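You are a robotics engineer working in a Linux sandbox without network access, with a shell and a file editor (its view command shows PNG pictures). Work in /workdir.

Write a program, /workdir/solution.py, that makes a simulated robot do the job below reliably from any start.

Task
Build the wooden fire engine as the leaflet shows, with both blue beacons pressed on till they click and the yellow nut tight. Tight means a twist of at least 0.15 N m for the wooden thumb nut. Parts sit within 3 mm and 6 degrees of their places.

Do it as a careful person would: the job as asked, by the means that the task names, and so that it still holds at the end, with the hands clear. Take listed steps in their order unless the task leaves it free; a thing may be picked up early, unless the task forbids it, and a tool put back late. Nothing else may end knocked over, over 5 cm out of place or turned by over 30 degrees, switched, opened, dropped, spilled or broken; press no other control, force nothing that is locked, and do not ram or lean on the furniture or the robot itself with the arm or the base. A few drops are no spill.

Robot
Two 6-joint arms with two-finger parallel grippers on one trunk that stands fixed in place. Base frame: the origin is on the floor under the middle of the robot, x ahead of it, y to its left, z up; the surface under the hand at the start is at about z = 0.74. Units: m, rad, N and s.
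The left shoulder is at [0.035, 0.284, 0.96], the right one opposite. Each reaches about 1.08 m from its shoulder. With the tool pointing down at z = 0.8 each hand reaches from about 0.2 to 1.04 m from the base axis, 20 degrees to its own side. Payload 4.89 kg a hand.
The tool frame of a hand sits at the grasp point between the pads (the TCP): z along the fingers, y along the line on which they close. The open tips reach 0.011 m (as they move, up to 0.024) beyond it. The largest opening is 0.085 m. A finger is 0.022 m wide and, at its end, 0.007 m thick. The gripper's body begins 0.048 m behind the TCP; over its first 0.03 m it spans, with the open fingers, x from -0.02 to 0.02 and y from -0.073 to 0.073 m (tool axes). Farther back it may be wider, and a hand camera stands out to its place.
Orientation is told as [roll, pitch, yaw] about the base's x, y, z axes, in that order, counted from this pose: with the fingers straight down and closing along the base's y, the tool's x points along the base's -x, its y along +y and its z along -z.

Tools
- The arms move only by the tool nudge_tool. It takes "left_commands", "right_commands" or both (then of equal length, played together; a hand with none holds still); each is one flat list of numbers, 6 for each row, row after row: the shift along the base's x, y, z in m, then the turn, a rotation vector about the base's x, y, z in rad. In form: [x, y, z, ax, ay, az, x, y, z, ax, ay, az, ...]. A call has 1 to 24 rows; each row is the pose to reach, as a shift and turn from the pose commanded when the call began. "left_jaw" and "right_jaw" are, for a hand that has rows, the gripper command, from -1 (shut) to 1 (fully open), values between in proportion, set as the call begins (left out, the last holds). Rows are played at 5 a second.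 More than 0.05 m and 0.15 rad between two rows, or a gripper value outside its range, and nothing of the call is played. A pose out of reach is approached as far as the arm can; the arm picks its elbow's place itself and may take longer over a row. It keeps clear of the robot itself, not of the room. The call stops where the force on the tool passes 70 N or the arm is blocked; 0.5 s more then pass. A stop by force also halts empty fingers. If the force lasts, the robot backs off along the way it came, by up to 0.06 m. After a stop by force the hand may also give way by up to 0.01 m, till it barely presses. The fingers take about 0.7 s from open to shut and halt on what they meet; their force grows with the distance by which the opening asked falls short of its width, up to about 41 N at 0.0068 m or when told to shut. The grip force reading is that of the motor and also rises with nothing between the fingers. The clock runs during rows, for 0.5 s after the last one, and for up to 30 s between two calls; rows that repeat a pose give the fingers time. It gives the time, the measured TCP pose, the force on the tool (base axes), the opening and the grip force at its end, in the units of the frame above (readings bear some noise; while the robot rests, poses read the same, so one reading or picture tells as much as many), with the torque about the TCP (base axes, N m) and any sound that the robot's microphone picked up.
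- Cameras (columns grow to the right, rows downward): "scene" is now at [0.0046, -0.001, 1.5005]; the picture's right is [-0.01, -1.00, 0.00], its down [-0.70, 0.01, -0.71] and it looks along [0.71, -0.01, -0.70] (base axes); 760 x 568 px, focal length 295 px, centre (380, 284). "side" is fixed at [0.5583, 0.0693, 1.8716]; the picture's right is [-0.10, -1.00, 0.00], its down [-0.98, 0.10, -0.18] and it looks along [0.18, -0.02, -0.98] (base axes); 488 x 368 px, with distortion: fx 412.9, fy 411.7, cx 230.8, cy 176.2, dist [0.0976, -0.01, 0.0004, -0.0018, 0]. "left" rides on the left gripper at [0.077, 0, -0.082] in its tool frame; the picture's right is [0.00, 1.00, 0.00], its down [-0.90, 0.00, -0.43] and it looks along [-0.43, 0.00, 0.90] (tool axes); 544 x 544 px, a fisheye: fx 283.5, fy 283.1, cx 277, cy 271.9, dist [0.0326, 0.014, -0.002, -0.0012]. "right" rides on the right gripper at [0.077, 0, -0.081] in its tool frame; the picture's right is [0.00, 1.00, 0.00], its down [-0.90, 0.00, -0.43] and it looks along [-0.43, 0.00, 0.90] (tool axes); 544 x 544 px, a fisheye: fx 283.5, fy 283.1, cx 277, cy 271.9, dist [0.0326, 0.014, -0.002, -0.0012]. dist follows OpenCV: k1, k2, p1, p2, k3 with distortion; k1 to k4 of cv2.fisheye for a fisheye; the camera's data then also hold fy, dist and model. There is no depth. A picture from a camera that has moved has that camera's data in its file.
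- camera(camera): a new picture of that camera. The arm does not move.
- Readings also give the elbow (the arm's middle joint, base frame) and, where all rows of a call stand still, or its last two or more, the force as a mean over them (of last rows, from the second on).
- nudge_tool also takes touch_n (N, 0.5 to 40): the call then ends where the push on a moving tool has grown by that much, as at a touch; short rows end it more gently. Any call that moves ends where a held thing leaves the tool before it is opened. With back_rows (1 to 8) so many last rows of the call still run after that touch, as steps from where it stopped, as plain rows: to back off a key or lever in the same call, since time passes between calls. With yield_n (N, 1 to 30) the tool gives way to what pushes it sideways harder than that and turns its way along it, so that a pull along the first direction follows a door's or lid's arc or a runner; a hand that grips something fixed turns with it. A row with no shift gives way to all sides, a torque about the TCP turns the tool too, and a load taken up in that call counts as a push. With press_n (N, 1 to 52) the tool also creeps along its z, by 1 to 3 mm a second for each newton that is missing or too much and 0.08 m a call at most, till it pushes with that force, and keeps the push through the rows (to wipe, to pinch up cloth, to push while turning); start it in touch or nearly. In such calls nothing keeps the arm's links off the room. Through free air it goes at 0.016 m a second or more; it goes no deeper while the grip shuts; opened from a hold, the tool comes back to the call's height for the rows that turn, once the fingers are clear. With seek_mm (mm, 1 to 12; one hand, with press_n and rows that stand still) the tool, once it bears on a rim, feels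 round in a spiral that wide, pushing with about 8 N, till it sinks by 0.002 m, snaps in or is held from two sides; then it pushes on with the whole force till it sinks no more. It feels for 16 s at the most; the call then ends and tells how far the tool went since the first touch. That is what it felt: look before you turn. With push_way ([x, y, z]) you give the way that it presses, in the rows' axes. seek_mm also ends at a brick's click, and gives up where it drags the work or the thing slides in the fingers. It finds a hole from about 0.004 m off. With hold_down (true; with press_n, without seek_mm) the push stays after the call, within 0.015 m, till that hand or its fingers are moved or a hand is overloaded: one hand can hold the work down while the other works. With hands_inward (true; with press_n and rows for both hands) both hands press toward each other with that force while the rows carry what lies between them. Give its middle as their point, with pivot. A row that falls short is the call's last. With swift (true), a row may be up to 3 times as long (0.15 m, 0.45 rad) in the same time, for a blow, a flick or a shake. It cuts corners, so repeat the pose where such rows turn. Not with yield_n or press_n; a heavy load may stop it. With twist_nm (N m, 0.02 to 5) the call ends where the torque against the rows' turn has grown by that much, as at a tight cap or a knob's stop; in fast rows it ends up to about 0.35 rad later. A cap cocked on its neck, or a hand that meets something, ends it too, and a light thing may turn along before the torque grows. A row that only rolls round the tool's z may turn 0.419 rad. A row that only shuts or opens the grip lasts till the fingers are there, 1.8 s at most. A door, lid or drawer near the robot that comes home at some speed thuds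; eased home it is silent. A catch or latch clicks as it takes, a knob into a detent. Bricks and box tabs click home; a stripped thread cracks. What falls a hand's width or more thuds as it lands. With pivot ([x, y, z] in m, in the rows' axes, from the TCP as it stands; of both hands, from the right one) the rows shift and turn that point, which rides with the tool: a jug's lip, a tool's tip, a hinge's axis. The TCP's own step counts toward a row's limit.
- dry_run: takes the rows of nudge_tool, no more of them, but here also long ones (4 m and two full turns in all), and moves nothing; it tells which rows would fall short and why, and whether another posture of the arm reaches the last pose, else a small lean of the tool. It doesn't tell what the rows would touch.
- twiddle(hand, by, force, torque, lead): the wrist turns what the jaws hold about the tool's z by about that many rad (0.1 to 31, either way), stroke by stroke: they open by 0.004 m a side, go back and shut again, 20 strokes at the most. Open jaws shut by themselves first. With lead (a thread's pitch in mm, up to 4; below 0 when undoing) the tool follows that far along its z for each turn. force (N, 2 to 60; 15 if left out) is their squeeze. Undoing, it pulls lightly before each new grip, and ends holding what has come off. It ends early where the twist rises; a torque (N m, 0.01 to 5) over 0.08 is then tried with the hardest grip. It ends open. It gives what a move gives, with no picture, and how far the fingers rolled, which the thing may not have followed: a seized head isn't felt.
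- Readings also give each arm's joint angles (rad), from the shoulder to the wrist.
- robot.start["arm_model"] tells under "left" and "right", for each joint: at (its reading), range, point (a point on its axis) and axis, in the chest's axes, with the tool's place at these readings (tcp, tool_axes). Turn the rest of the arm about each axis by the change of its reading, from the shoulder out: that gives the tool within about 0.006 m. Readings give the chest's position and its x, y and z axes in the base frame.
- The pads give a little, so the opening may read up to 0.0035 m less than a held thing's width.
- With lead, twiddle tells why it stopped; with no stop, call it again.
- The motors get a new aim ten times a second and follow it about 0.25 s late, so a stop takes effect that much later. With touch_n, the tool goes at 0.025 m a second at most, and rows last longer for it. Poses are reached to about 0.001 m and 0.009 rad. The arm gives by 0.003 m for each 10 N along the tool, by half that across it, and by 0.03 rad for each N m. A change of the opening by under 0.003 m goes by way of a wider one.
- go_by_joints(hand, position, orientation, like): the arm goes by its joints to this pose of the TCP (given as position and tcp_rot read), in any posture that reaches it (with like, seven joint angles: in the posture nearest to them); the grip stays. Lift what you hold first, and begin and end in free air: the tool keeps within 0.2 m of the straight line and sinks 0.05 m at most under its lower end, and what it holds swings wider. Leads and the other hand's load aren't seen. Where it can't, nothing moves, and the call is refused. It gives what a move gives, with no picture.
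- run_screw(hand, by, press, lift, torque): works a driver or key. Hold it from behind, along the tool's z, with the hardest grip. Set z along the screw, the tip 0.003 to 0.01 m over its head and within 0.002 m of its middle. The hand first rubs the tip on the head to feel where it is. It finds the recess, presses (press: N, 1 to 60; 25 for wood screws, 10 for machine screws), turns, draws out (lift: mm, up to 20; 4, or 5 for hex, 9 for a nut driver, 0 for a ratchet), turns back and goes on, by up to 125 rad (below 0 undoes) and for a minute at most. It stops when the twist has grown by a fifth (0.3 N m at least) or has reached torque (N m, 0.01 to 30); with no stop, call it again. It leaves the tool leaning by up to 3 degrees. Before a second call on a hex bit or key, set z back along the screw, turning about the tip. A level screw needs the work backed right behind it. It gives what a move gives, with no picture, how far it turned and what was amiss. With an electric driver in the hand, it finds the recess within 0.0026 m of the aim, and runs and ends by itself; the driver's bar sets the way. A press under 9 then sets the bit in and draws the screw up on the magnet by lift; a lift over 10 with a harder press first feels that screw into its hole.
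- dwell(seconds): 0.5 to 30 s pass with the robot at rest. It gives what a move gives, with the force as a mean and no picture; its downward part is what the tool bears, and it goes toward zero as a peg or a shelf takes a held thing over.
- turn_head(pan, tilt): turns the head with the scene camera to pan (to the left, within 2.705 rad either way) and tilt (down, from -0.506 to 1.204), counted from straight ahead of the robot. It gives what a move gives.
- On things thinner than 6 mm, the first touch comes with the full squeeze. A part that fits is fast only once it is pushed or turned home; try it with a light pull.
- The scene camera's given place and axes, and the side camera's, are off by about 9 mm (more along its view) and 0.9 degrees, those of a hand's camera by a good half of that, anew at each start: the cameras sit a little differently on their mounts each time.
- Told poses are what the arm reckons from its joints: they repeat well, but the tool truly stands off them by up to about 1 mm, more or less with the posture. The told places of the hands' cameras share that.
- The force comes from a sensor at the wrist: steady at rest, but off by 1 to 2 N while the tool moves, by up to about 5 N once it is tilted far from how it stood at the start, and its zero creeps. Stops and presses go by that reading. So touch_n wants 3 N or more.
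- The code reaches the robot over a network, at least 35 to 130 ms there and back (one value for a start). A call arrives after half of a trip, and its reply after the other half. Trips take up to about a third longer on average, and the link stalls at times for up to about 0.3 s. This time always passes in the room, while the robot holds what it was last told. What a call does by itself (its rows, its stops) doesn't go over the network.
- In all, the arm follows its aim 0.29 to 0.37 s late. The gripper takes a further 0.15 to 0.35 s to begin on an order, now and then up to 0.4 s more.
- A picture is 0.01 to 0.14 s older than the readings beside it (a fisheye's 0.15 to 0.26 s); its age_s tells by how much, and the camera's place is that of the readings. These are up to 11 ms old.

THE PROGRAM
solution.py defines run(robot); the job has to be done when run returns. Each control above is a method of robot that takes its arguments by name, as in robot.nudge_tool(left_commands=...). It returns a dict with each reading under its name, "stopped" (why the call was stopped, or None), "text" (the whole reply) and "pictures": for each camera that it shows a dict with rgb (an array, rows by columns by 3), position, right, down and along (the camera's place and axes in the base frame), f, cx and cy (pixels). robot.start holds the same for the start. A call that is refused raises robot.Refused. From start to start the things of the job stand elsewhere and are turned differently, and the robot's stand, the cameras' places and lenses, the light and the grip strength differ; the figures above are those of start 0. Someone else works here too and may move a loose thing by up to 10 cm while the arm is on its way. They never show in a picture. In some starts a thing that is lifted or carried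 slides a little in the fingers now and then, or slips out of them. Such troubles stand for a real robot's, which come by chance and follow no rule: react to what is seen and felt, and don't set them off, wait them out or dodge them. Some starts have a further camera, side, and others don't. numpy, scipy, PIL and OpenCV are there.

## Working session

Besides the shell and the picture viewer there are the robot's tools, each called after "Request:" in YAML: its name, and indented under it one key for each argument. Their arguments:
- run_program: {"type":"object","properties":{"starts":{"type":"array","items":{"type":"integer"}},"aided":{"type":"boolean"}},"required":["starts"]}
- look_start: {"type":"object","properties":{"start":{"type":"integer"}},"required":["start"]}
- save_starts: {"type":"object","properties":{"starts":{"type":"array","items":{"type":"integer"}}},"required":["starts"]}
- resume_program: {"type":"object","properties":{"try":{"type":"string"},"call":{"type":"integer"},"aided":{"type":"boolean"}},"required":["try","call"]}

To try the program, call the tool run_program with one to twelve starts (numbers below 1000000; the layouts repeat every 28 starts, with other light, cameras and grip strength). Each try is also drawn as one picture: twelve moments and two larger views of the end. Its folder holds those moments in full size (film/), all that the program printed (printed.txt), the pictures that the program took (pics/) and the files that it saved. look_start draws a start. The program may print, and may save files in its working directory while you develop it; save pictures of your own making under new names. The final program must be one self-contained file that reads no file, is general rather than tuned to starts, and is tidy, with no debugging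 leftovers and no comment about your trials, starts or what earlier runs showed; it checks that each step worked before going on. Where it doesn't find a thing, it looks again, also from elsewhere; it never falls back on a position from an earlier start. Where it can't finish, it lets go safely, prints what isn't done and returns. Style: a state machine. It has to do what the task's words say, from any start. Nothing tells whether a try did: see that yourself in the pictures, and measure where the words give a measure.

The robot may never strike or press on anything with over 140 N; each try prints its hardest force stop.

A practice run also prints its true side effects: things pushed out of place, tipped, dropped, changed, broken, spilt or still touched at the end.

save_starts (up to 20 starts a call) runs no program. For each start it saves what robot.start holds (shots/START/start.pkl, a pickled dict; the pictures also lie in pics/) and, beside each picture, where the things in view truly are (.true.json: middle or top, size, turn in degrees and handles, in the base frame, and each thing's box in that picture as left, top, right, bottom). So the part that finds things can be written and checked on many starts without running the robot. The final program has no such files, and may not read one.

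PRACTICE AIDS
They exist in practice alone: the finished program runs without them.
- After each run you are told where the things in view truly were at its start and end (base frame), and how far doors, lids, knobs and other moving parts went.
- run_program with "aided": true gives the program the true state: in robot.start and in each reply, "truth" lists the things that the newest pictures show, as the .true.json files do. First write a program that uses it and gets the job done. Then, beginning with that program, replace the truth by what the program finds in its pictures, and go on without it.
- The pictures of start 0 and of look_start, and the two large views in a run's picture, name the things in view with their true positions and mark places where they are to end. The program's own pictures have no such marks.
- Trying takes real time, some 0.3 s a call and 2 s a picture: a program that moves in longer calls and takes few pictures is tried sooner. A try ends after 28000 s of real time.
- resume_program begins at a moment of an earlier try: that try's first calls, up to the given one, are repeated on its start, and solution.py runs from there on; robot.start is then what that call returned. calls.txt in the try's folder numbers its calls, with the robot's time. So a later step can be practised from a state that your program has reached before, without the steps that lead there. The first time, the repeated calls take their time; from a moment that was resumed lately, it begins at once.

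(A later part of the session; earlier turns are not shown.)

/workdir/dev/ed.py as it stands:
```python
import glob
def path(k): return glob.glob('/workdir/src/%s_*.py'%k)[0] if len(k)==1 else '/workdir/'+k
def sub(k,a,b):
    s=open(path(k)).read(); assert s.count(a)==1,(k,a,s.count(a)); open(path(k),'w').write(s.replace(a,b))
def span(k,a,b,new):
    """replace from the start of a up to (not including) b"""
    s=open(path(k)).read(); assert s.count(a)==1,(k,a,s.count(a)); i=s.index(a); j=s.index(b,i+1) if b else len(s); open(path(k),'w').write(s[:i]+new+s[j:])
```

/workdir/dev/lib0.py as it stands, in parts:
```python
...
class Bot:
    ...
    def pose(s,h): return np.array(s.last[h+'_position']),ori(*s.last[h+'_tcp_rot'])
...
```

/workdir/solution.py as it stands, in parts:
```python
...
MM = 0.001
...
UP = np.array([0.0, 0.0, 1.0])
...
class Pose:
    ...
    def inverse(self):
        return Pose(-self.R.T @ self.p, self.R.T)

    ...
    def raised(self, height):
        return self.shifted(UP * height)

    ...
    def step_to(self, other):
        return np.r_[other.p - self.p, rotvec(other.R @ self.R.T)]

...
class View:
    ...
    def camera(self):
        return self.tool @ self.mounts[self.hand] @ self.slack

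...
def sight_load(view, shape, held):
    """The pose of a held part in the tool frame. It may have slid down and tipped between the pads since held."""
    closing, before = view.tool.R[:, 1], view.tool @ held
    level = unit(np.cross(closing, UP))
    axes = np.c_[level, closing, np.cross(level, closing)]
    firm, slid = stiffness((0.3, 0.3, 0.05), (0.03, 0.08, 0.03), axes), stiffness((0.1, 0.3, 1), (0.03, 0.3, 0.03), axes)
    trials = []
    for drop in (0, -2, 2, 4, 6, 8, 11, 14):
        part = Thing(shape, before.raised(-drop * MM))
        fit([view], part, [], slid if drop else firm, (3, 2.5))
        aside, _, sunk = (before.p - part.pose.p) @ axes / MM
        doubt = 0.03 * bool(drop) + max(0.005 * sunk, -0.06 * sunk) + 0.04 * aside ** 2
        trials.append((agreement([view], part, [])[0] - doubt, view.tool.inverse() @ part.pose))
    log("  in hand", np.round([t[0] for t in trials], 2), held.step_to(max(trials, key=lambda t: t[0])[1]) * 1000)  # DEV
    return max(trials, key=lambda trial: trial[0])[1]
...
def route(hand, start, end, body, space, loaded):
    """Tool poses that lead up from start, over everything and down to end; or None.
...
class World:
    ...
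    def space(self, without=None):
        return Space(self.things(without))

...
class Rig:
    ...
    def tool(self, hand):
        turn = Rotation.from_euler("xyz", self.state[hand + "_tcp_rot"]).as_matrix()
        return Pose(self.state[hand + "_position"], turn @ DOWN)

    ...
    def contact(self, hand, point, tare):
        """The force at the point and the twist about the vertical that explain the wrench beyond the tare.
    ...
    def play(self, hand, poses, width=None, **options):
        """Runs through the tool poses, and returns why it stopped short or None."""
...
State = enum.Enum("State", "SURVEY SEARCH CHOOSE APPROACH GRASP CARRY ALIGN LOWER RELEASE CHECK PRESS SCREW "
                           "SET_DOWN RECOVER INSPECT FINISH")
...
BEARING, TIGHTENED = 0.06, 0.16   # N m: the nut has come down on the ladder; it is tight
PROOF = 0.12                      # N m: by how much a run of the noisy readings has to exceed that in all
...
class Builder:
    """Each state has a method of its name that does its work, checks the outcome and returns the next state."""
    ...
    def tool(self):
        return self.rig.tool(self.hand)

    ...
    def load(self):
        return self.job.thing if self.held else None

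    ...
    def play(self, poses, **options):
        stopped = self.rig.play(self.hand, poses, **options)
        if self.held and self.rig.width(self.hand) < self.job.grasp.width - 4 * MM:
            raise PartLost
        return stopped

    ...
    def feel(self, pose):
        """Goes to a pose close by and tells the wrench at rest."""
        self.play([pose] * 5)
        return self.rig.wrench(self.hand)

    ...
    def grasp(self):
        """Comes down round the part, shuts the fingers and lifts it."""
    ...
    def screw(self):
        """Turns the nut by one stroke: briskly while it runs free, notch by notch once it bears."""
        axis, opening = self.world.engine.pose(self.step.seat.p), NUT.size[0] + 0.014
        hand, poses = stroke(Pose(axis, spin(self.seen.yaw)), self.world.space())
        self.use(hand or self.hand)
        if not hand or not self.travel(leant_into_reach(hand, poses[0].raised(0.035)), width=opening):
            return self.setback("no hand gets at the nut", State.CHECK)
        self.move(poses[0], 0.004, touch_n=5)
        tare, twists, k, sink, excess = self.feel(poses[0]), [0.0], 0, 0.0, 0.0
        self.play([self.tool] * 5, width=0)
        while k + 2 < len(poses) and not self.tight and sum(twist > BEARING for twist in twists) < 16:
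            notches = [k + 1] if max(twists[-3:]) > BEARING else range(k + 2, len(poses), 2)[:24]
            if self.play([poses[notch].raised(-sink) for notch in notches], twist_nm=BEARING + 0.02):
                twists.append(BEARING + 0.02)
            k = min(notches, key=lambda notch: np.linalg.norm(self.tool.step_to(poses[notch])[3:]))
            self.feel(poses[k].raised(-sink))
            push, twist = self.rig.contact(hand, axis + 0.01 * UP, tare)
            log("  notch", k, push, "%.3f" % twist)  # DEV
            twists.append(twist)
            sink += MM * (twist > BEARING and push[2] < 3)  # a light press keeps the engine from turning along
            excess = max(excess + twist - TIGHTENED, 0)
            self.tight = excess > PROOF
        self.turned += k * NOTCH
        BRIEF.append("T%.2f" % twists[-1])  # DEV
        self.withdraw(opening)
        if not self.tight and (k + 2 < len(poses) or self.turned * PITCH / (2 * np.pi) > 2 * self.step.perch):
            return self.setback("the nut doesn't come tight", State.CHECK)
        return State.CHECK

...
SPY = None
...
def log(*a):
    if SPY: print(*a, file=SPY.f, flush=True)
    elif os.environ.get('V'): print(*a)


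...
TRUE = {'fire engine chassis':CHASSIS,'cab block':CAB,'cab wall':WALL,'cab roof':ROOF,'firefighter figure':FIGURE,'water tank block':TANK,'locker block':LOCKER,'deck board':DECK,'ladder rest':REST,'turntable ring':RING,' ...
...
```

```bash
cd /workdir/dev; export OMP_NUM_THREADS=1; ../lg 023 12 | grep -A22 "^JOB" | head -30 | cut -c1-200; python - <<'E'
from ed import *
sub('c','-0.06 * sunk','-0.035 * sunk')
span('g','''        tare, twists, k, sink, excess''','''        self.turned += k''','''        tare, twists, k, sink, excess = self.feel(poses[0]), [0.0], 0, 0.0, 0.0
        stopped = self.play([self.tool] * 5, width=0)
        while k + 2 < len(poses) and not self.tight and sum(twist > BEARING for twist in twists) < 16:
            brisk = not stopped and max(twists[-3:]) < BEARING
            notches = range(k + 2, len(poses), 2)[:24] if brisk else [k + 1]
            stopped = self.play([poses[notch].raised(-sink) for notch in notches], twist_nm=BEARING + 0.02)
            k = min(notches, key=lambda notch: np.linalg.norm(self.tool.step_to(poses[notch])[3:]))
            self.feel(poses[k].raised(-sink))
            push, twist = self.rig.contact(hand, axis + 0.01 * UP, tare)
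            log("  notch", k, push, "%.3f" % twist)  # DEV
            twists.append(twist)
            sink += MM * (twist > BEARING and push[2] < 4)  # a light press keeps the engine from turning along
            excess = max(excess + twist - TIGHTENED, 0)
            self.tight = excess > PROOF
''')
E
python hand.py 021 2>&1 | grep views
cat > drop.py <<'E'


# ---- practice only: lets go of the load at random moments, to exercise the recovery
_travel = Builder.travel
DROPS = Counter(); RNG = np.random.default_rng()
def travel(self, pose, **options):
    if self.held and self.resume in (State.CARRY,) and DROPS[self.world.built] < 1 and RNG.random() < P_DROP:
        way = route(self.hand, self.tool, pose, self.body, self.world.space(self.load), True)
        if way and len(way) > 5:
            DROPS[self.world.built] += 1
            k = int(RNG.integers(1, len(way) + 1))
            self.rig.play(self.hand, way[:k])
            at = (self.tool @ self.held).p
            self.rig.play(self.hand, (way[k:] + way[-1:] * 3)[:3], width=self.job.grasp.width + 0.004)
            self.rig.play(self.hand, [self.tool] * 8, width=0)
            T = SPY.camera(camera='scene').get('truth') or []
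            c = sorted([x for x in T if TRUE.get(x['name']) is self.load.shape], key=lambda x: np.linalg.norm(x['centre'] - at))
            E = self.world.engine.pose.inverse()
            print('DROP', self.load.shape.name, (E(at) * 1000).astype(int), '->', [((E(np.array(x['centre'])) * 1000).astype(int).tolist(), x['tilt']) for x in c], '#%d' % SPY.n)
            raise PartLost
    return _travel(self, pose, **options)
Builder.travel = travel
P_DROP = 0.5
E
cd ..; ./mk "" "" dev/drop.py; tail -3 solution.py
```

```text
JOB ladder right spot cost 3.4 lean/cant [45. 0.] tool [-17.78 0. 26.25] twist 24 open 0.064 slide [0. 0. 0.] goal [0.72 -0.06 0.74]
== APPROACH step 12
#422 836.4 l rows24 [0.4997 0.5001 1.0798] [0.002 0.003 0.002] F [-0.1 0.1 -0.2] w 0.0255 0.1 
#423 837.6 l rows3 [0.4998 0.5 1.0799] [0.0 0.001 0.003] M [0.01 0.2 0.04] w 0.0255 0.0 
#424 843.6 r rows24 {'right_jaw': 0.509} [0.9728 -0.1319 0.8548] [0.035 0.785 -1.547] F [-0.2 -0.8 -0.7] w 0.0649 0.1 
#425 845.2 r rows5 {'right_jaw': 0.509} [0.9726 -0.1318 0.8026] [-0.002 0.785 -1.581] M [0.33 -0.47 -1.08] w 0.0649 0.1 
#426 camera right
 track ladder [0.86 0.81] [0.15 -0.18 0.34 -0.08 0.06 1.05]
== GRASP step 12
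#427 846.6 r rows3 [0.9727 -0.1318 0.7934] [-0.002 0.785 -1.581] M [-0.38 -0.45 -0.73] w 0.0649 0.1 
#428 849.6 r rows12 {'touch_n': 4} [0.9725 -0.1316 0.7662] [-0.001 0.786 -1.573] M [-0.18 -0.36 -0.6] w 0.0649 0.0 
#429 851.9 r rows5 {'right_jaw': -1.0} [0.9729 -0.1318 0.7671] [0.002 0.786 -1.571] M [-0.22 -0.33 0.64] w 0.0381 31.7 
#430 853.1 r rows3 [0.9724 -0.1322 0.7905] [0.002 0.786 -1.571] F [0.1 -0.4 -1.6] w 0.0381 31.1 
== SET_DOWN step 12
#431 857.5 r rows18 [0.7207 -0.0772 0.7914] [-0.004 0.783 -1.578] M [0.01 -0.66 -1.1] w 0.0381 31.0 
#432 859.0 r rows4 {'touch_n': 5} [0.7199 -0.0782 0.7754] [-0.004 0.783 -1.578] F [-0.3 -0.2 -0.8] w 0.0381 31.5 
#433 861.2 r rows8 {'touch_n': 3} [0.72 -0.0782 0.7672] [0.0 0.785 -1.574] F [-0.9 -0.8 0.0] w 0.0381 31.4 TOUCH8
#434 863.1 r rows4 {'right_jaw': 0.082} [0.72 -0.0782 0.7672] [0.0 0.785 -1.574] M [-0.54 -0.66 -0.73] w 0.0459 0.1 
#435 864.3 r rows3 [0.7198 -0.0785 0.8018] [0.002 0.785 -1.574] F [-0.3 -0.6 -1.6] w 0.0459 0.1 
== CHOOSE step 12
JOB ladder right seat cost 0.0 lean/cant [10. 0.] tool [-1.96 0. 26.77] twist 0 open 0.054 slide [0. 0. 0.] goal [0.86 -0.13 0.84]
== APPROACH step 12
#436 869.9 r rows24 {'right_jaw': 0.271} [0.7198 -0.0646 0.9221] [0.0 0.37 0.598] F [1.4 0.3 0.8] w 0.0541 0.1 
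#437 873.9 r rows17 {'right_jaw': 0.271} [0.7195 -0.0589 0.804] [0.003 0.171 1.567] M [0.56 0.37 0.59] w 0.0541 0.0 
#438 camera right
 track engine after 11 steps [0.84 0.79] [1.22 0.12 -0.11 -0.37 0.15 -5.13]
 track ladder [0.8 0.75] [-0.44 1.69 0.18 0.2 0. 18.96]
== GRASP step 12
#439 875.5 r rows3 [0.7199 -0.0567 0.7945] [0.003 0.171 1.585] M [0.26 0.09 1.14] w 0.0541 0.1 
#440 878.5 r rows12 {'touch_n': 4} [0.7195 -0.0565 0.7663] [-0.005 0.173 1.583] M [0.16 -0.22 0.5] w 0.0541 0.0 
021_start142/views/084_lookout_firefighter.pkl true z -0.5 tilt 0 est [-0.1  -0.01  1.53] tilt 0.4
021_start145/views/484_lookout_nut.pkl true z 1.7 tilt 179 est [0.09 0.17 2.97] tilt 0.2
021_start149/views/142_lookout_roof.pkl true z -2.4 tilt 2 est [ 0.29  0.09 -2.3 ] tilt 0.6
021_start153/views/126_lookout_wall.pkl true z -4.8 tilt 1 est [-0.34 -0.08 -4.19] tilt 1.0
021_start153/views/648_lookout_reel.pkl true z 0.1 tilt 1 est [ 0.17 -0.05  1.53] tilt 0.3
021_start154/views/170_lookout_wall.pkl true z -3.8 tilt 1 est [ 0.24  0.14 -3.85] tilt 0.3
021_start154/views/477_lookout_ladder.pkl true z -3.8 tilt 1 est [ 0.18 -0.11 -1.98] tilt 0.3
021_start155/views/187_lookout_roof.pkl true z -1.6 tilt 3 est [-0.22 -0.07 -3.95] tilt 0.5
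    return _travel(self, pose, **options)
Builder.travel = travel
P_DROP = 0.5
```

```bash
cd /workdir && ls && ls runs | tail -30 && wc -l src/*.py && cat mk && cat dev/drop.py && cat lg
```

```text
dev
lg
mk
old
pics
runs
shots
solution.py
src
start0
014_start3
015_start26
016_start26
017_start26
018_start26
018_start3
019_start26
020_start112
020_start113
020_start114
020_start116
020_start117
020_start118
020_start119
020_start120
020_start121
020_start122
020_start123
020_start124
021_start142
021_start145
021_start149
021_start151
021_start153
021_start154
021_start155
021_start156
021_start157
022_start145
023_start142
   532 src/a_geometry.py
   250 src/b_vision.py
   225 src/c_search.py
   351 src/d_planner.py
   211 src/e_world.py
    63 src/f_rig.py
   453 src/g_builder.py
  2085 total
#!/bin/bash
# mk            : dev build;  mk RUN N [extra.py] : dev build resuming;  mk final : clean build
cd /workdir
if [ "$1" = final ]; then cat src/[a-g]_*.py | grep -v '# DEV' > solution.py
else cat src/[a-g]_*.py dev/harness.py > solution.py
  [ -n "$1" ] && echo "RESUME = ('$1', $2)" >> solution.py
  [ -n "$3" ] && cat $3 >> solution.py
fi
OMP_NUM_THREADS=1 python -c "exec(open('solution.py').read())"


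# ---- practice only: lets go of the load at random moments, to exercise the recovery
_travel = Builder.travel
DROPS = Counter(); RNG = np.random.default_rng()
def travel(self, pose, **options):
    if self.held and self.resume in (State.CARRY,) and DROPS[self.world.built] < 1 and RNG.random() < P_DROP:
        way = route(self.hand, self.tool, pose, self.body, self.world.space(self.load), True)
        if way and len(way) > 5:
            DROPS[self.world.built] += 1
            k = int(RNG.integers(1, len(way) + 1))
            self.rig.play(self.hand, way[:k])
            at = (self.tool @ self.held).p
            self.rig.play(self.hand, (way[k:] + way[-1:] * 3)[:3], width=self.job.grasp.width + 0.004)
            self.rig.play(self.hand, [self.tool] * 8, width=0)
            T = SPY.camera(camera='scene').get('truth') or []
            c = sorted([x for x in T if TRUE.get(x['name']) is self.load.shape], key=lambda x: np.linalg.norm(x['centre'] - at))
            E = self.world.engine.pose.inverse()
            print('DROP', self.load.shape.name, (E(at) * 1000).astype(int), '->', [((E(np.array(x['centre'])) * 1000).astype(int).tolist(), x['tilt']) for x in c], '#%d' % SPY.n)
            raise PartLost
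    return _travel(self, pose, **options)
Builder.travel = travel
P_DROP = 0.5
#!/bin/bash
# lg RUN STEP : compact log of one step
awk -v s=$2 '/^== /{on=($4==s)} on' /workdir/runs/$1*/log.txt | sed -E 's/ T \[[^]]*\]//; s/stopped in row ([0-9]+) \((left|right) hand\): the force on the tool changed.{0,20}/TOUCH\1/; s/ cpu [0-9]+//; s/ +/ /g; s/\[ /[/g; s/,//g'
```

```bash
cd /workdir && cat src/g_builder.py
```

```text
# ----------------------------------------------------------------------------------------- the state machine

State = enum.Enum("State", "SURVEY SEARCH CHOOSE APPROACH GRASP CARRY ALIGN LOWER RELEASE CHECK PRESS SCREW "
                           "SET_DOWN RECOVER INSPECT FINISH")

# For the left hand: the TCP's place, its lean away from the robot and its yaw. The right hand mirrors them.
SWEEP = (((0.76, 0.52, 1.0), 0, 0), ((0.78, 0.30, 0.99), 0, 1.1), ((0.80, 0.10, 1.0), 0, -0.2),
         ((0.86, 0.24, 0.99), 0, -1.57), ((0.88, 0.08, 1.0), 0.3, -2.9), ((0.96, 0.32, 1.0), 0.35, -2.8),
         ((0.97, 0.56, 1.0), 0.35, -2.6))
CLOSE_UPS = (((-0.01, 0.12, 0.18), 0.3, -3.0), ((0, 0.1, 0.18), 0.3, -1.57), ((-0.02, 0.1, 0.18), 0.2, 0))
PARKED = (0.5, 0.5, 1.08)

SIDE_PUSH, CLICK_PUSH = 0.6, 9.0  # N: a part is off centre; the most that a beacon is pressed with
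BEARING, TIGHTENED = 0.06, 0.16   # N m: the nut has come down on the ladder; it is tight
PROOF = 0.12                      # N m: by how much a run of the noisy readings has to exceed that in all
FEELERS = [0 * UP] * 2 + [spin(k * 2 * np.pi / 5)[:, 1] * 2.2 * MM for k in range(5)]  # offsets to try in turn
MOST_SETBACKS = 8  # for one step


class PartLost(Exception):
    """The part has left the fingers."""


class Builder:
    """Each state has a method of its name that does its work, checks the outcome and returns the next state."""

    def __init__(self, robot):
        self.rig, self.world = Rig(robot), World()
        self.hand = HANDS[1]     # the hand at work; the other one is parked
        self.job = None          # the transfer under way
        self.seating = False     # whether it ends on the engine
        self.held = None         # the part's pose in the tool frame while it is held
        self.seat = None         # the pose on the engine that it is bound for
        self.misses = 0          # how often it has missed its dowel since it was picked up
        self.seen = None         # the pose in which the last check found the part
        self.turned = 0.0        # how far the nut has been turned
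        self.tight = False       # whether it is tight
        self.doubts = []         # places where something isn't as believed
        self.searched = False    # whether the surroundings have just been looked over
        self.amiss = []          # the steps that the last look doesn't bear out
        self.setbacks = Counter()

    def run(self):
        state = State.SURVEY
        state = getattr(self, "resume", state)  # DEV
        while state:
            trace_state(self, state)  # DEV
            try:
                state = getattr(self, state.name.lower())()
            except PartLost:
                state = State.RECOVER
            except Exception as error:
                log(__import__("traceback").format_exc())  # DEV
                onward = State.SEARCH if self.world.engine else State.SURVEY
                state = None if state is State.FINISH else self.setback(f"{state.name} failed: {error!r}", onward)

    @property
    def step(self):
        return STEPS[self.world.built]

    @property
    def tool(self):
        return self.rig.tool(self.hand)

    @property
    def load(self):
        return self.job.thing if self.held else None

    @property
    def body(self):
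        """All that rides with the tool."""
        return laden(self.job.grasp.width, self.load.shape, self.held) if self.held else EMPTY_HAND

    def setback(self, what, state):
        """Notes that something went wrong; goes on to the state unless that has happened too often."""
        print(f"step {self.world.built + 1}: {what}")
        log("SETBACK", what)  # DEV
        self.setbacks[self.world.built] += 1
        return state if self.setbacks[self.world.built] <= MOST_SETBACKS else State.FINISH

    # Moving

    def play(self, poses, **options):
        stopped = self.rig.play(self.hand, poses, **options)
        if self.held and self.rig.width(self.hand) < self.job.grasp.width - 4 * MM:
            raise PartLost
        return stopped

    def move(self, pose, pace=0.04, rest=2, **options):
        """Goes straight to the pose, by pace a row, and rests there for some rows."""
        return self.play(between(self.hand, self.tool, pose, pace) + [pose] * rest, **options)

    def travel(self, pose, **options):
        """Goes over everything to the pose, and tells whether it got there."""
        way = route(self.hand, self.tool, pose, self.body, self.world.space(self.load), bool(self.held))
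        return bool(way) and not self.play(way + way[-1:] * 2, **options)

    def park(self):
        pose = Pose(np.multiply(PARKED, (1, SIDE[self.hand], 1)), DOWN)
        if not self.travel(pose):
            self.move(leant_into_reach(self.hand, self.tool.raised(pose.p[2] - self.tool.p[2])), touch_n=15)
            self.move(pose)

    def use(self, hand):
        if hand != self.hand:
            self.park()
            self.hand = hand

    def feel(self, pose):
        """Goes to a pose close by and tells the wrench at rest."""
        self.play([pose] * 5)
        return self.rig.wrench(self.hand)

    # Looking

    def look(self):
        view = self.rig.look(self.hand)
        if self.held:
            before = self.held  # DEV
            self.held = sight_load(view, self.load.shape, self.held)
            report_hand(self, before)  # DEV
            view.fingers = Solids.join([view.fingers, self.load.shape.solids.at(view.tool @ self.held)])
        return view

    def tour(self, stops, origin=0):
        """Views from the stops, with both hands unless one holds a part."""
        views = []
        for hand in [self.hand] if self.held else [self.hand, OTHER[self.hand]]:
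            self.use(hand)
            side, cant = SIDE[hand], 0.4 * (stops is CLOSE_UPS)
            for place, lean, yaw in stops:
                if self.travel(Pose(origin + np.multiply(place, (1, side, 1)), tool_axes(-cant * lean * side, -lean, yaw * side))):
                    views.append(self.look())
        return views

    def look_round(self, point):
        """Views of a place on the table from several sides."""
        if not self.held and SIDE[self.hand] * point[1] < 0:
            self.use(OTHER[self.hand])
        poses = outlooks(self.hand, np.r_[point[:2], TABLE], self.body, self.world.space(self.load))
        return [self.look() for pose in poses if self.travel(pose)]

    # States

    def survey(self):
        """Finds the chassis, calibrates the hand cameras on it and finds all else."""
        self.use(OTHER[self.hand])
        self.rig.mounts.update(self.rig.told_mounts)
        world, views = self.world, self.tour(SWEEP)
        chassis = find_large(Plan(views, [], cell=5 * MM), engine_shape(0), 3)
        if chassis is None:
            return self.setback("the chassis isn't to be seen", State.SURVEY)
        views += self.tour(CLOSE_UPS, chassis.pose.p)
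        calibrate(views, chassis)
        ratings = [rate([view], chassis, []) for view in views if plainly_shown(view, chassis, [])]
        log("chassis", np.round(ratings, 2))  # DEV
        if len(ratings) < 4 or np.percentile(ratings, 15) < SURE:
            return self.setback("the pictures of the chassis don't agree", State.SURVEY)
        world.engine = chassis
        world.find_fixtures(views)
        world.loose = find_parts(views, world.missing(), world.things())
        adjust(views, [chassis, *world.loose], (4, 2.5, 2))
        world.mark_table()
        report_survey(self)  # DEV
        return State.SEARCH if world.missing() else State.CHOOSE

    def search(self):
        """Brings the beliefs up to date: round a doubtful place, else all over the table."""
        world = self.world
        place = self.doubts.pop() if self.doubts else None
        views = self.tour(SWEEP) if place is None else self.look_round(place)
        area = WORK_AREA if place is None else place[:2] + [[-0.22], [0.22]]
        engine_found = world.update(views, area, self.load)
        self.searched = True
        report_survey(self)  # DEV
        if self.doubts or (place is not None and (world.missing(self.load) or not engine_found)):
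            return State.SEARCH
        if not engine_found:
            return self.setback("the engine isn't to be seen", State.SEARCH)
        return State.CARRY if self.held else State.CHOOSE

    def choose(self):
        """Plans the next transfer."""
        if self.rig.clicks < len(self.world.beacons()):
            return State.PRESS
        if self.world.built == len(STEPS):
            return State.INSPECT
        if all(thing.shape is not self.step.shape for thing in self.world.loose):
            return self.setback(f"the {self.step.shape.name} isn't to be seen", State.CHECK)
        self.job, self.seating = self.world.next_job()
        if self.job is None:
            self.doubts += [thing.middle for thing in self.world.loose if thing.shape is self.step.shape]
            return self.setback(f"no hand gets at the {self.step.shape.name}", State.SEARCH)
        report_job(self)  # DEV
        return State.APPROACH

    def approach(self):
        """Goes over the part and makes sure that it and its neighbours still lie as believed."""
        world, job, part = self.world, self.job, self.job.thing
        self.use(job.hand)
        part.pose = job.source
        if not self.travel((part.pose @ job.grasp.start).raised(part.height + 0.025), width=job.opening):
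            return self.setback(f"no way to the {part.shape.name}", State.SEARCH)
        views = [self.look()]
        keep(views[0], "hover", part, world.things(part))  # DEV
        near = [thing for thing in (world.engine, *world.loose)
                if thing is not part and thing.solids.gap(part.middle[None], 0.15) < 0.15]
        moved = [] if self.searched else world.gone(views, near)
        if not world.track(views, part) and not self.searched:
            moved = [part]
        self.searched = False
        if moved:
            self.doubts.append(moved[0].middle)
            return self.setback(f"the {moved[0].shape.name} isn't where it was", State.SEARCH)
        shift = job.source.step_to(part.pose)
        if np.linalg.norm(shift[:3]) > 4 * MM or abs(shift[5]) > 0.1:
            return self.setback(f"the {part.shape.name} has shifted", State.CHOOSE)
        return State.GRASP

    def grasp(self):
        """Comes down round the part, shuts the fingers and lifts it."""
        job, part = self.job, self.job.thing
        pick, planned = settled(part) @ job.grasp.start, job.grasp.tool.inverse()
        over = leant_into_reach(self.hand, pick.raised(part.height + 0.015))
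        self.move(over)
        self.move(pick, 0.003, touch_n=4)
        if np.linalg.norm(self.tool.p - pick.p) < 3 * MM:
            self.play([self.tool] * 5, width=0)
            if abs(self.rig.width(self.hand) - job.grasp.width) < 3 * MM:
                self.held, self.misses = squared(self.tool.inverse() @ pick @ planned, planned), 0
                self.world.loose.remove(part)
                if job.slide.any():
                    self.move(pick.shifted(job.slide), 0.005, 0)
                self.move(pick.shifted(job.slide).raised(0.025), 0.01, 0)
                return State.CARRY if self.seating else State.SET_DOWN
            self.play([self.tool] * 5, width=max(job.opening, self.rig.width(self.hand) + 4 * MM))
        self.move(over, 0.01)
        self.doubts.append(part.middle)
        return self.setback(f"no proper hold on the {part.shape.name}", State.SEARCH)

    def carry(self):
        """Takes the part to a place from which its dowels can be seen."""
        world, sink = self.world, self.step.entries.max()
        goal = world.goal_for(self.hand, self.job, self.held, world.seats(), sink)
        if goal:
            self.seat = world.engine.pose.inverse() @ goal
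            entry = goal.raised(sink + 5 * MM) @ self.held.inverse()
            if self.travel(lookout(self.hand, entry, self.body, world.engine.pose(self.step.tips), world.engine, world.space())):
                return State.ALIGN
        return self.setback(f"the {self.load.shape.name} can't get to its seat as it is held", State.SET_DOWN)

    def align(self):
        """Sets the part just over its dowels, by sight."""
        world, rise = self.world, self.step.entries.max() + 5 * MM
        views = [self.look()]
        keep(views[-1], "lookout", Thing(self.load.shape, self.tool @ self.held), world.things())  # DEV
        if not world.track(views, world.engine):
            self.doubts.append(world.engine.middle)
            return self.setback("the engine isn't where it was", State.SEARCH)
        if not self.travel((world.guided(views) @ self.seat).raised(rise) @ self.held.inverse(), touch_n=6):
            return self.setback("no way to the seat", State.SET_DOWN)
        views.append(self.look())
        keep(views[-1], "entry", Thing(self.load.shape, self.tool @ self.held), world.things())  # DEV
        entry = (world.guided(views) @ self.seat.shifted(FEELERS[self.misses])).raised(rise - 2 * MM) @ self.held.inverse()
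        for _ in range(3):
            self.move(entry)
            log("  entry error", self.tool.step_to(entry) * 1000)  # DEV
            if np.linalg.norm((self.tool.p - entry.p)[:2]) < 0.6 * MM:
                break
        return State.LOWER

    def height(self):
        """How high the held part is over its seat."""
        return (self.tool @ self.held).p[2] - TABLE - self.seat.p[2]

    def give_way(self, tare):
        """Yields to what pushes the part sideways or twists it, and tells the upward push that is left."""
        met = self.step.entries > min(self.height() - 2 * MM, self.step.entries.max() - MM)
        point = self.world.engine.pose(self.step.tips[met].mean(0))
        point[2] = (self.tool @ self.held).p[2]
        for attempt in range(3):
            push, twist = self.rig.contact(self.hand, point, tare)
            log("  h %.1f" % (self.height() * 1000) if not attempt else "    gave", push, "%.2f" % twist)  # DEV
            if attempt == 2 or self.height() < self.step.perch + MM or self.clicked():
                break
            if attempt == 0 and met.sum() > 1 and abs(twist) > 0.04:
                self.feel(self.tool.swung(np.radians(0.5) * np.sign(twist), point))
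            elif np.linalg.norm(push[:2]) > SIDE_PUSH:
                self.feel(self.tool.shifted(unit(push * (1, 1, 0)) * MM))
            else:
                break
        return push[2]

    def clicked(self):
        """Whether the part in hand is a beacon that has just clicked on."""
        return self.step.shape is BEACON and self.rig.clicks > len(self.world.beacons())

    def lower(self):
        """Feels the part down to its seat, by single millimetres where it meets a dowel."""
        step = self.step
        levels = np.r_[step.entries, step.perch, -0.01]
        overhang = np.linalg.norm((self.world.engine.pose(step.tips) - self.tool.p)[:, :2], axis=1).max()
        most = 1.3 if overhang > 0.035 else 2.2  # a harder push would swivel the part between the pads
        tare = self.feel(self.tool)
        for _ in range(50):
            clear = self.height() - levels[levels < self.height() + 2.5 * MM].max()
            if clear > 4 * MM and not self.move(self.tool.raised(2 * MM - clear), 0.002, 0, touch_n=4):
                wrench = self.feel(self.tool)
            else:
                wrench = self.feel(self.tool.raised(-MM))
            if np.linalg.norm((wrench - tare)[3:]) < 0.035 and np.linalg.norm((wrench - tare)[:3]) < 0.8:
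                tare[:3] = wrench[:3]
            presses = step.shape is BEACON and self.height() < step.entries[0] - 3 * MM
            if self.give_way(tare) > (CLICK_PUSH if presses else most) or self.clicked() or self.height() < -5 * MM:
                break
        report_lower(self)  # DEV
        upside_down = step.shape is NUT and self.height() < step.perch - 3.5 * MM  # then its thread doesn't catch
        seated = self.height() < (step.perch + 1.5 * MM if step.perch else step.entries.min() - 5 * MM)
        if self.clicked() or (seated and not upside_down):
            return State.RELEASE
        self.move(self.tool.raised(step.entries.max() + 6 * MM - self.height()), 0.004)
        if upside_down:
            self.held = self.held @ rests(NUT)[-1]
            return self.setback("the nut is upside down", State.SET_DOWN)
        self.misses += 1
        if self.misses < len(FEELERS):
            return State.CARRY
        return self.setback(f"the {self.load.shape.name} won't go on", State.SET_DOWN)

    def withdraw(self, opening):
        """Opens the fingers and takes them up clear of the engine."""
        self.held = None
        self.play([self.tool] * 4, width=opening)
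        self.move(leant_into_reach(self.hand, self.tool.raised(self.step.entries.max() + 0.012)), 0.012, 0)
        self.move(leant_into_reach(self.hand, self.tool.raised(0.03)), 0.015)

    def release(self):
        """Lets go of the seated part."""
        self.withdraw(self.job.grasp.width + LET_GO)
        return State.CHECK

    def check(self):
        """Makes sure by sight that the part is on its seat."""
        world, step, views = self.world, self.step, [self.look()]
        report_check(self, views)  # DEV
        place, height = world.engine.pose(step.seat.p), max(step.perch - self.turned * PITCH / (2 * np.pi), 0)
        self.seen = world.seated(views, height) or world.seated(self.look_round(place), height)
        if not self.seen:
            self.doubts.append(place)
            return self.setback(f"the {step.shape.name} isn't on its seat", State.SEARCH)
        if step.shape is NUT and not self.tight:
            return State.SCREW
        world.advance()
        return State.CHOOSE

    def press(self):
        """Presses the beacons home with the shut finger tips."""
        for top in self.world.beacons():
            self.use(min(HANDS, key=lambda hand: posture(hand, top, DOWN)[0]))
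            R = leant_into_reach(self.hand, Pose(top + 0.05 * UP, DOWN)).R
            pose = Pose(top - tip_reach(0) * R[:, 2], R)
            if self.rig.clicks < len(self.world.beacons()) and self.travel(pose.raised(0.02), width=0):
                self.move(pose.raised(-6 * MM), MM, 0, touch_n=CLICK_PUSH)
                self.move(self.tool.raised(0.02), 0.004)
        if self.rig.clicks < len(self.world.beacons()):
            return self.setback("a beacon hasn't clicked", State.CHOOSE)
        return State.CHOOSE

    def screw(self):
        """Turns the nut by one stroke: briskly while it runs free, notch by notch once it bears."""
        axis, opening = self.world.engine.pose(self.step.seat.p), NUT.size[0] + 0.014
        hand, poses = stroke(Pose(axis, spin(self.seen.yaw)), self.world.space())
        self.use(hand or self.hand)
        if not hand or not self.travel(leant_into_reach(hand, poses[0].raised(0.035)), width=opening):
            return self.setback("no hand gets at the nut", State.CHECK)
        self.move(poses[0], 0.004, touch_n=5)
        tare, twists, k, sink, excess = self.feel(poses[0]), [0.0], 0, 0.0, 0.0
        stopped = self.play([self.tool] * 5, width=0)
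        while k + 2 < len(poses) and not self.tight and sum(twist > BEARING for twist in twists) < 16:
            brisk = not stopped and max(twists[-3:]) < BEARING
            notches = range(k + 2, len(poses), 2)[:24] if brisk else [k + 1]
            stopped = self.play([poses[notch].raised(-sink) for notch in notches], twist_nm=BEARING + 0.02)
            k = min(notches, key=lambda notch: np.linalg.norm(self.tool.step_to(poses[notch])[3:]))
            self.feel(poses[k].raised(-sink))
            push, twist = self.rig.contact(hand, axis + 0.01 * UP, tare)
            log("  notch", k, push, "%.3f" % twist)  # DEV
            twists.append(twist)
            sink += MM * (twist > BEARING and push[2] < 4)  # a light press keeps the engine from turning along
            excess = max(excess + twist - TIGHTENED, 0)
            self.tight = excess > PROOF
        self.turned += k * NOTCH
        BRIEF.append("T%.2f" % twists[-1])  # DEV
        self.withdraw(opening)
        if not self.tight and (k + 2 < len(poses) or self.turned * PITCH / (2 * np.pi) > 2 * self.step.perch):
            return self.setback("the nut doesn't come tight", State.CHECK)
        return State.CHECK

    def set_down(self):
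        """Puts the held part on a free stretch of the table, or else back where it came from."""
        world, job, part = self.world, self.job, self.load
        part.pose = self.tool @ self.held
        spots, costs = world.spots(part, rest_of(part))
        goal = (not self.seating and world.goal_for(self.hand, job, self.held, [job.goal])
                or world.goal_for(self.hand, job, self.held, spots, surcharge=costs))
        tool = goal @ self.held.inverse() if goal else (job.source @ job.grasp.start).shifted(job.slide)
        part.pose = tool @ self.held
        if self.travel(tool.raised(part.height + 0.012)):
            self.move(tool.raised(8 * MM), 0.005, 0, touch_n=5)
        self.move(self.tool.raised(tool.p[2] - self.tool.p[2] - 3 * MM), 0.0015, 0, touch_n=3)
        part.pose = self.tool @ self.held
        part.pose, self.held = settled(part), None
        world.loose.append(part)
        self.play([self.tool] * 4, width=self.job.grasp.width + LET_GO)
        self.move(self.tool.raised(0.035), 0.012, 0)
        return State.CHOOSE

    def recover(self):
        """After a part has slipped out of the fingers. Over its dowels, it may have dropped into place."""
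        place, self.held = self.tool.p, None
        self.move(leant_into_reach(self.hand, self.tool.raised(0.03)), 0.01, width=self.job.opening)
        what = f"the {self.job.thing.shape.name} slipped out of the fingers"
        if self.seating and np.linalg.norm((place - self.world.engine.pose(self.step.seat.p))[:2]) < 0.05:
            return self.setback(what, State.CHECK)
        self.doubts.append(place)
        return self.setback(what, State.SEARCH)

    def inspect(self):
        """Looks the finished engine over from both sides, as far as its parts show."""
        world = self.world
        views = self.tour(CLOSE_UPS, world.engine.pose.p + 0.02 * UP)
        world.track(views, world.engine)
        parts = [Thing(step.shape, world.engine.pose @ step.seat) for step in STEPS]
        for step, part in zip(STEPS, parts):
            good = [view for view in views if plainly_shown(view, part, [p for p in parts if p is not part])]
            log("  inspect", step.shape.name, len(good))  # DEV
            if good and not world.on_seat(good, step):
                self.amiss.append(step)
        for view in views: keep(view, "final%d" % views.index(view), world.engine, world.things())  # DEV
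        return State.FINISH

    def finish(self):
        """Lets go safely, clears the hands and tells what is left undone."""
        if self.held:
            self.set_down()
        self.park()
        undone = [step.shape.name for step in (*self.amiss, *STEPS[self.world.built:])]
        print("Not in place: " + ", ".join(undone) if undone else "The fire engine is built.")


def run(robot):
    Builder(robot).run()
```

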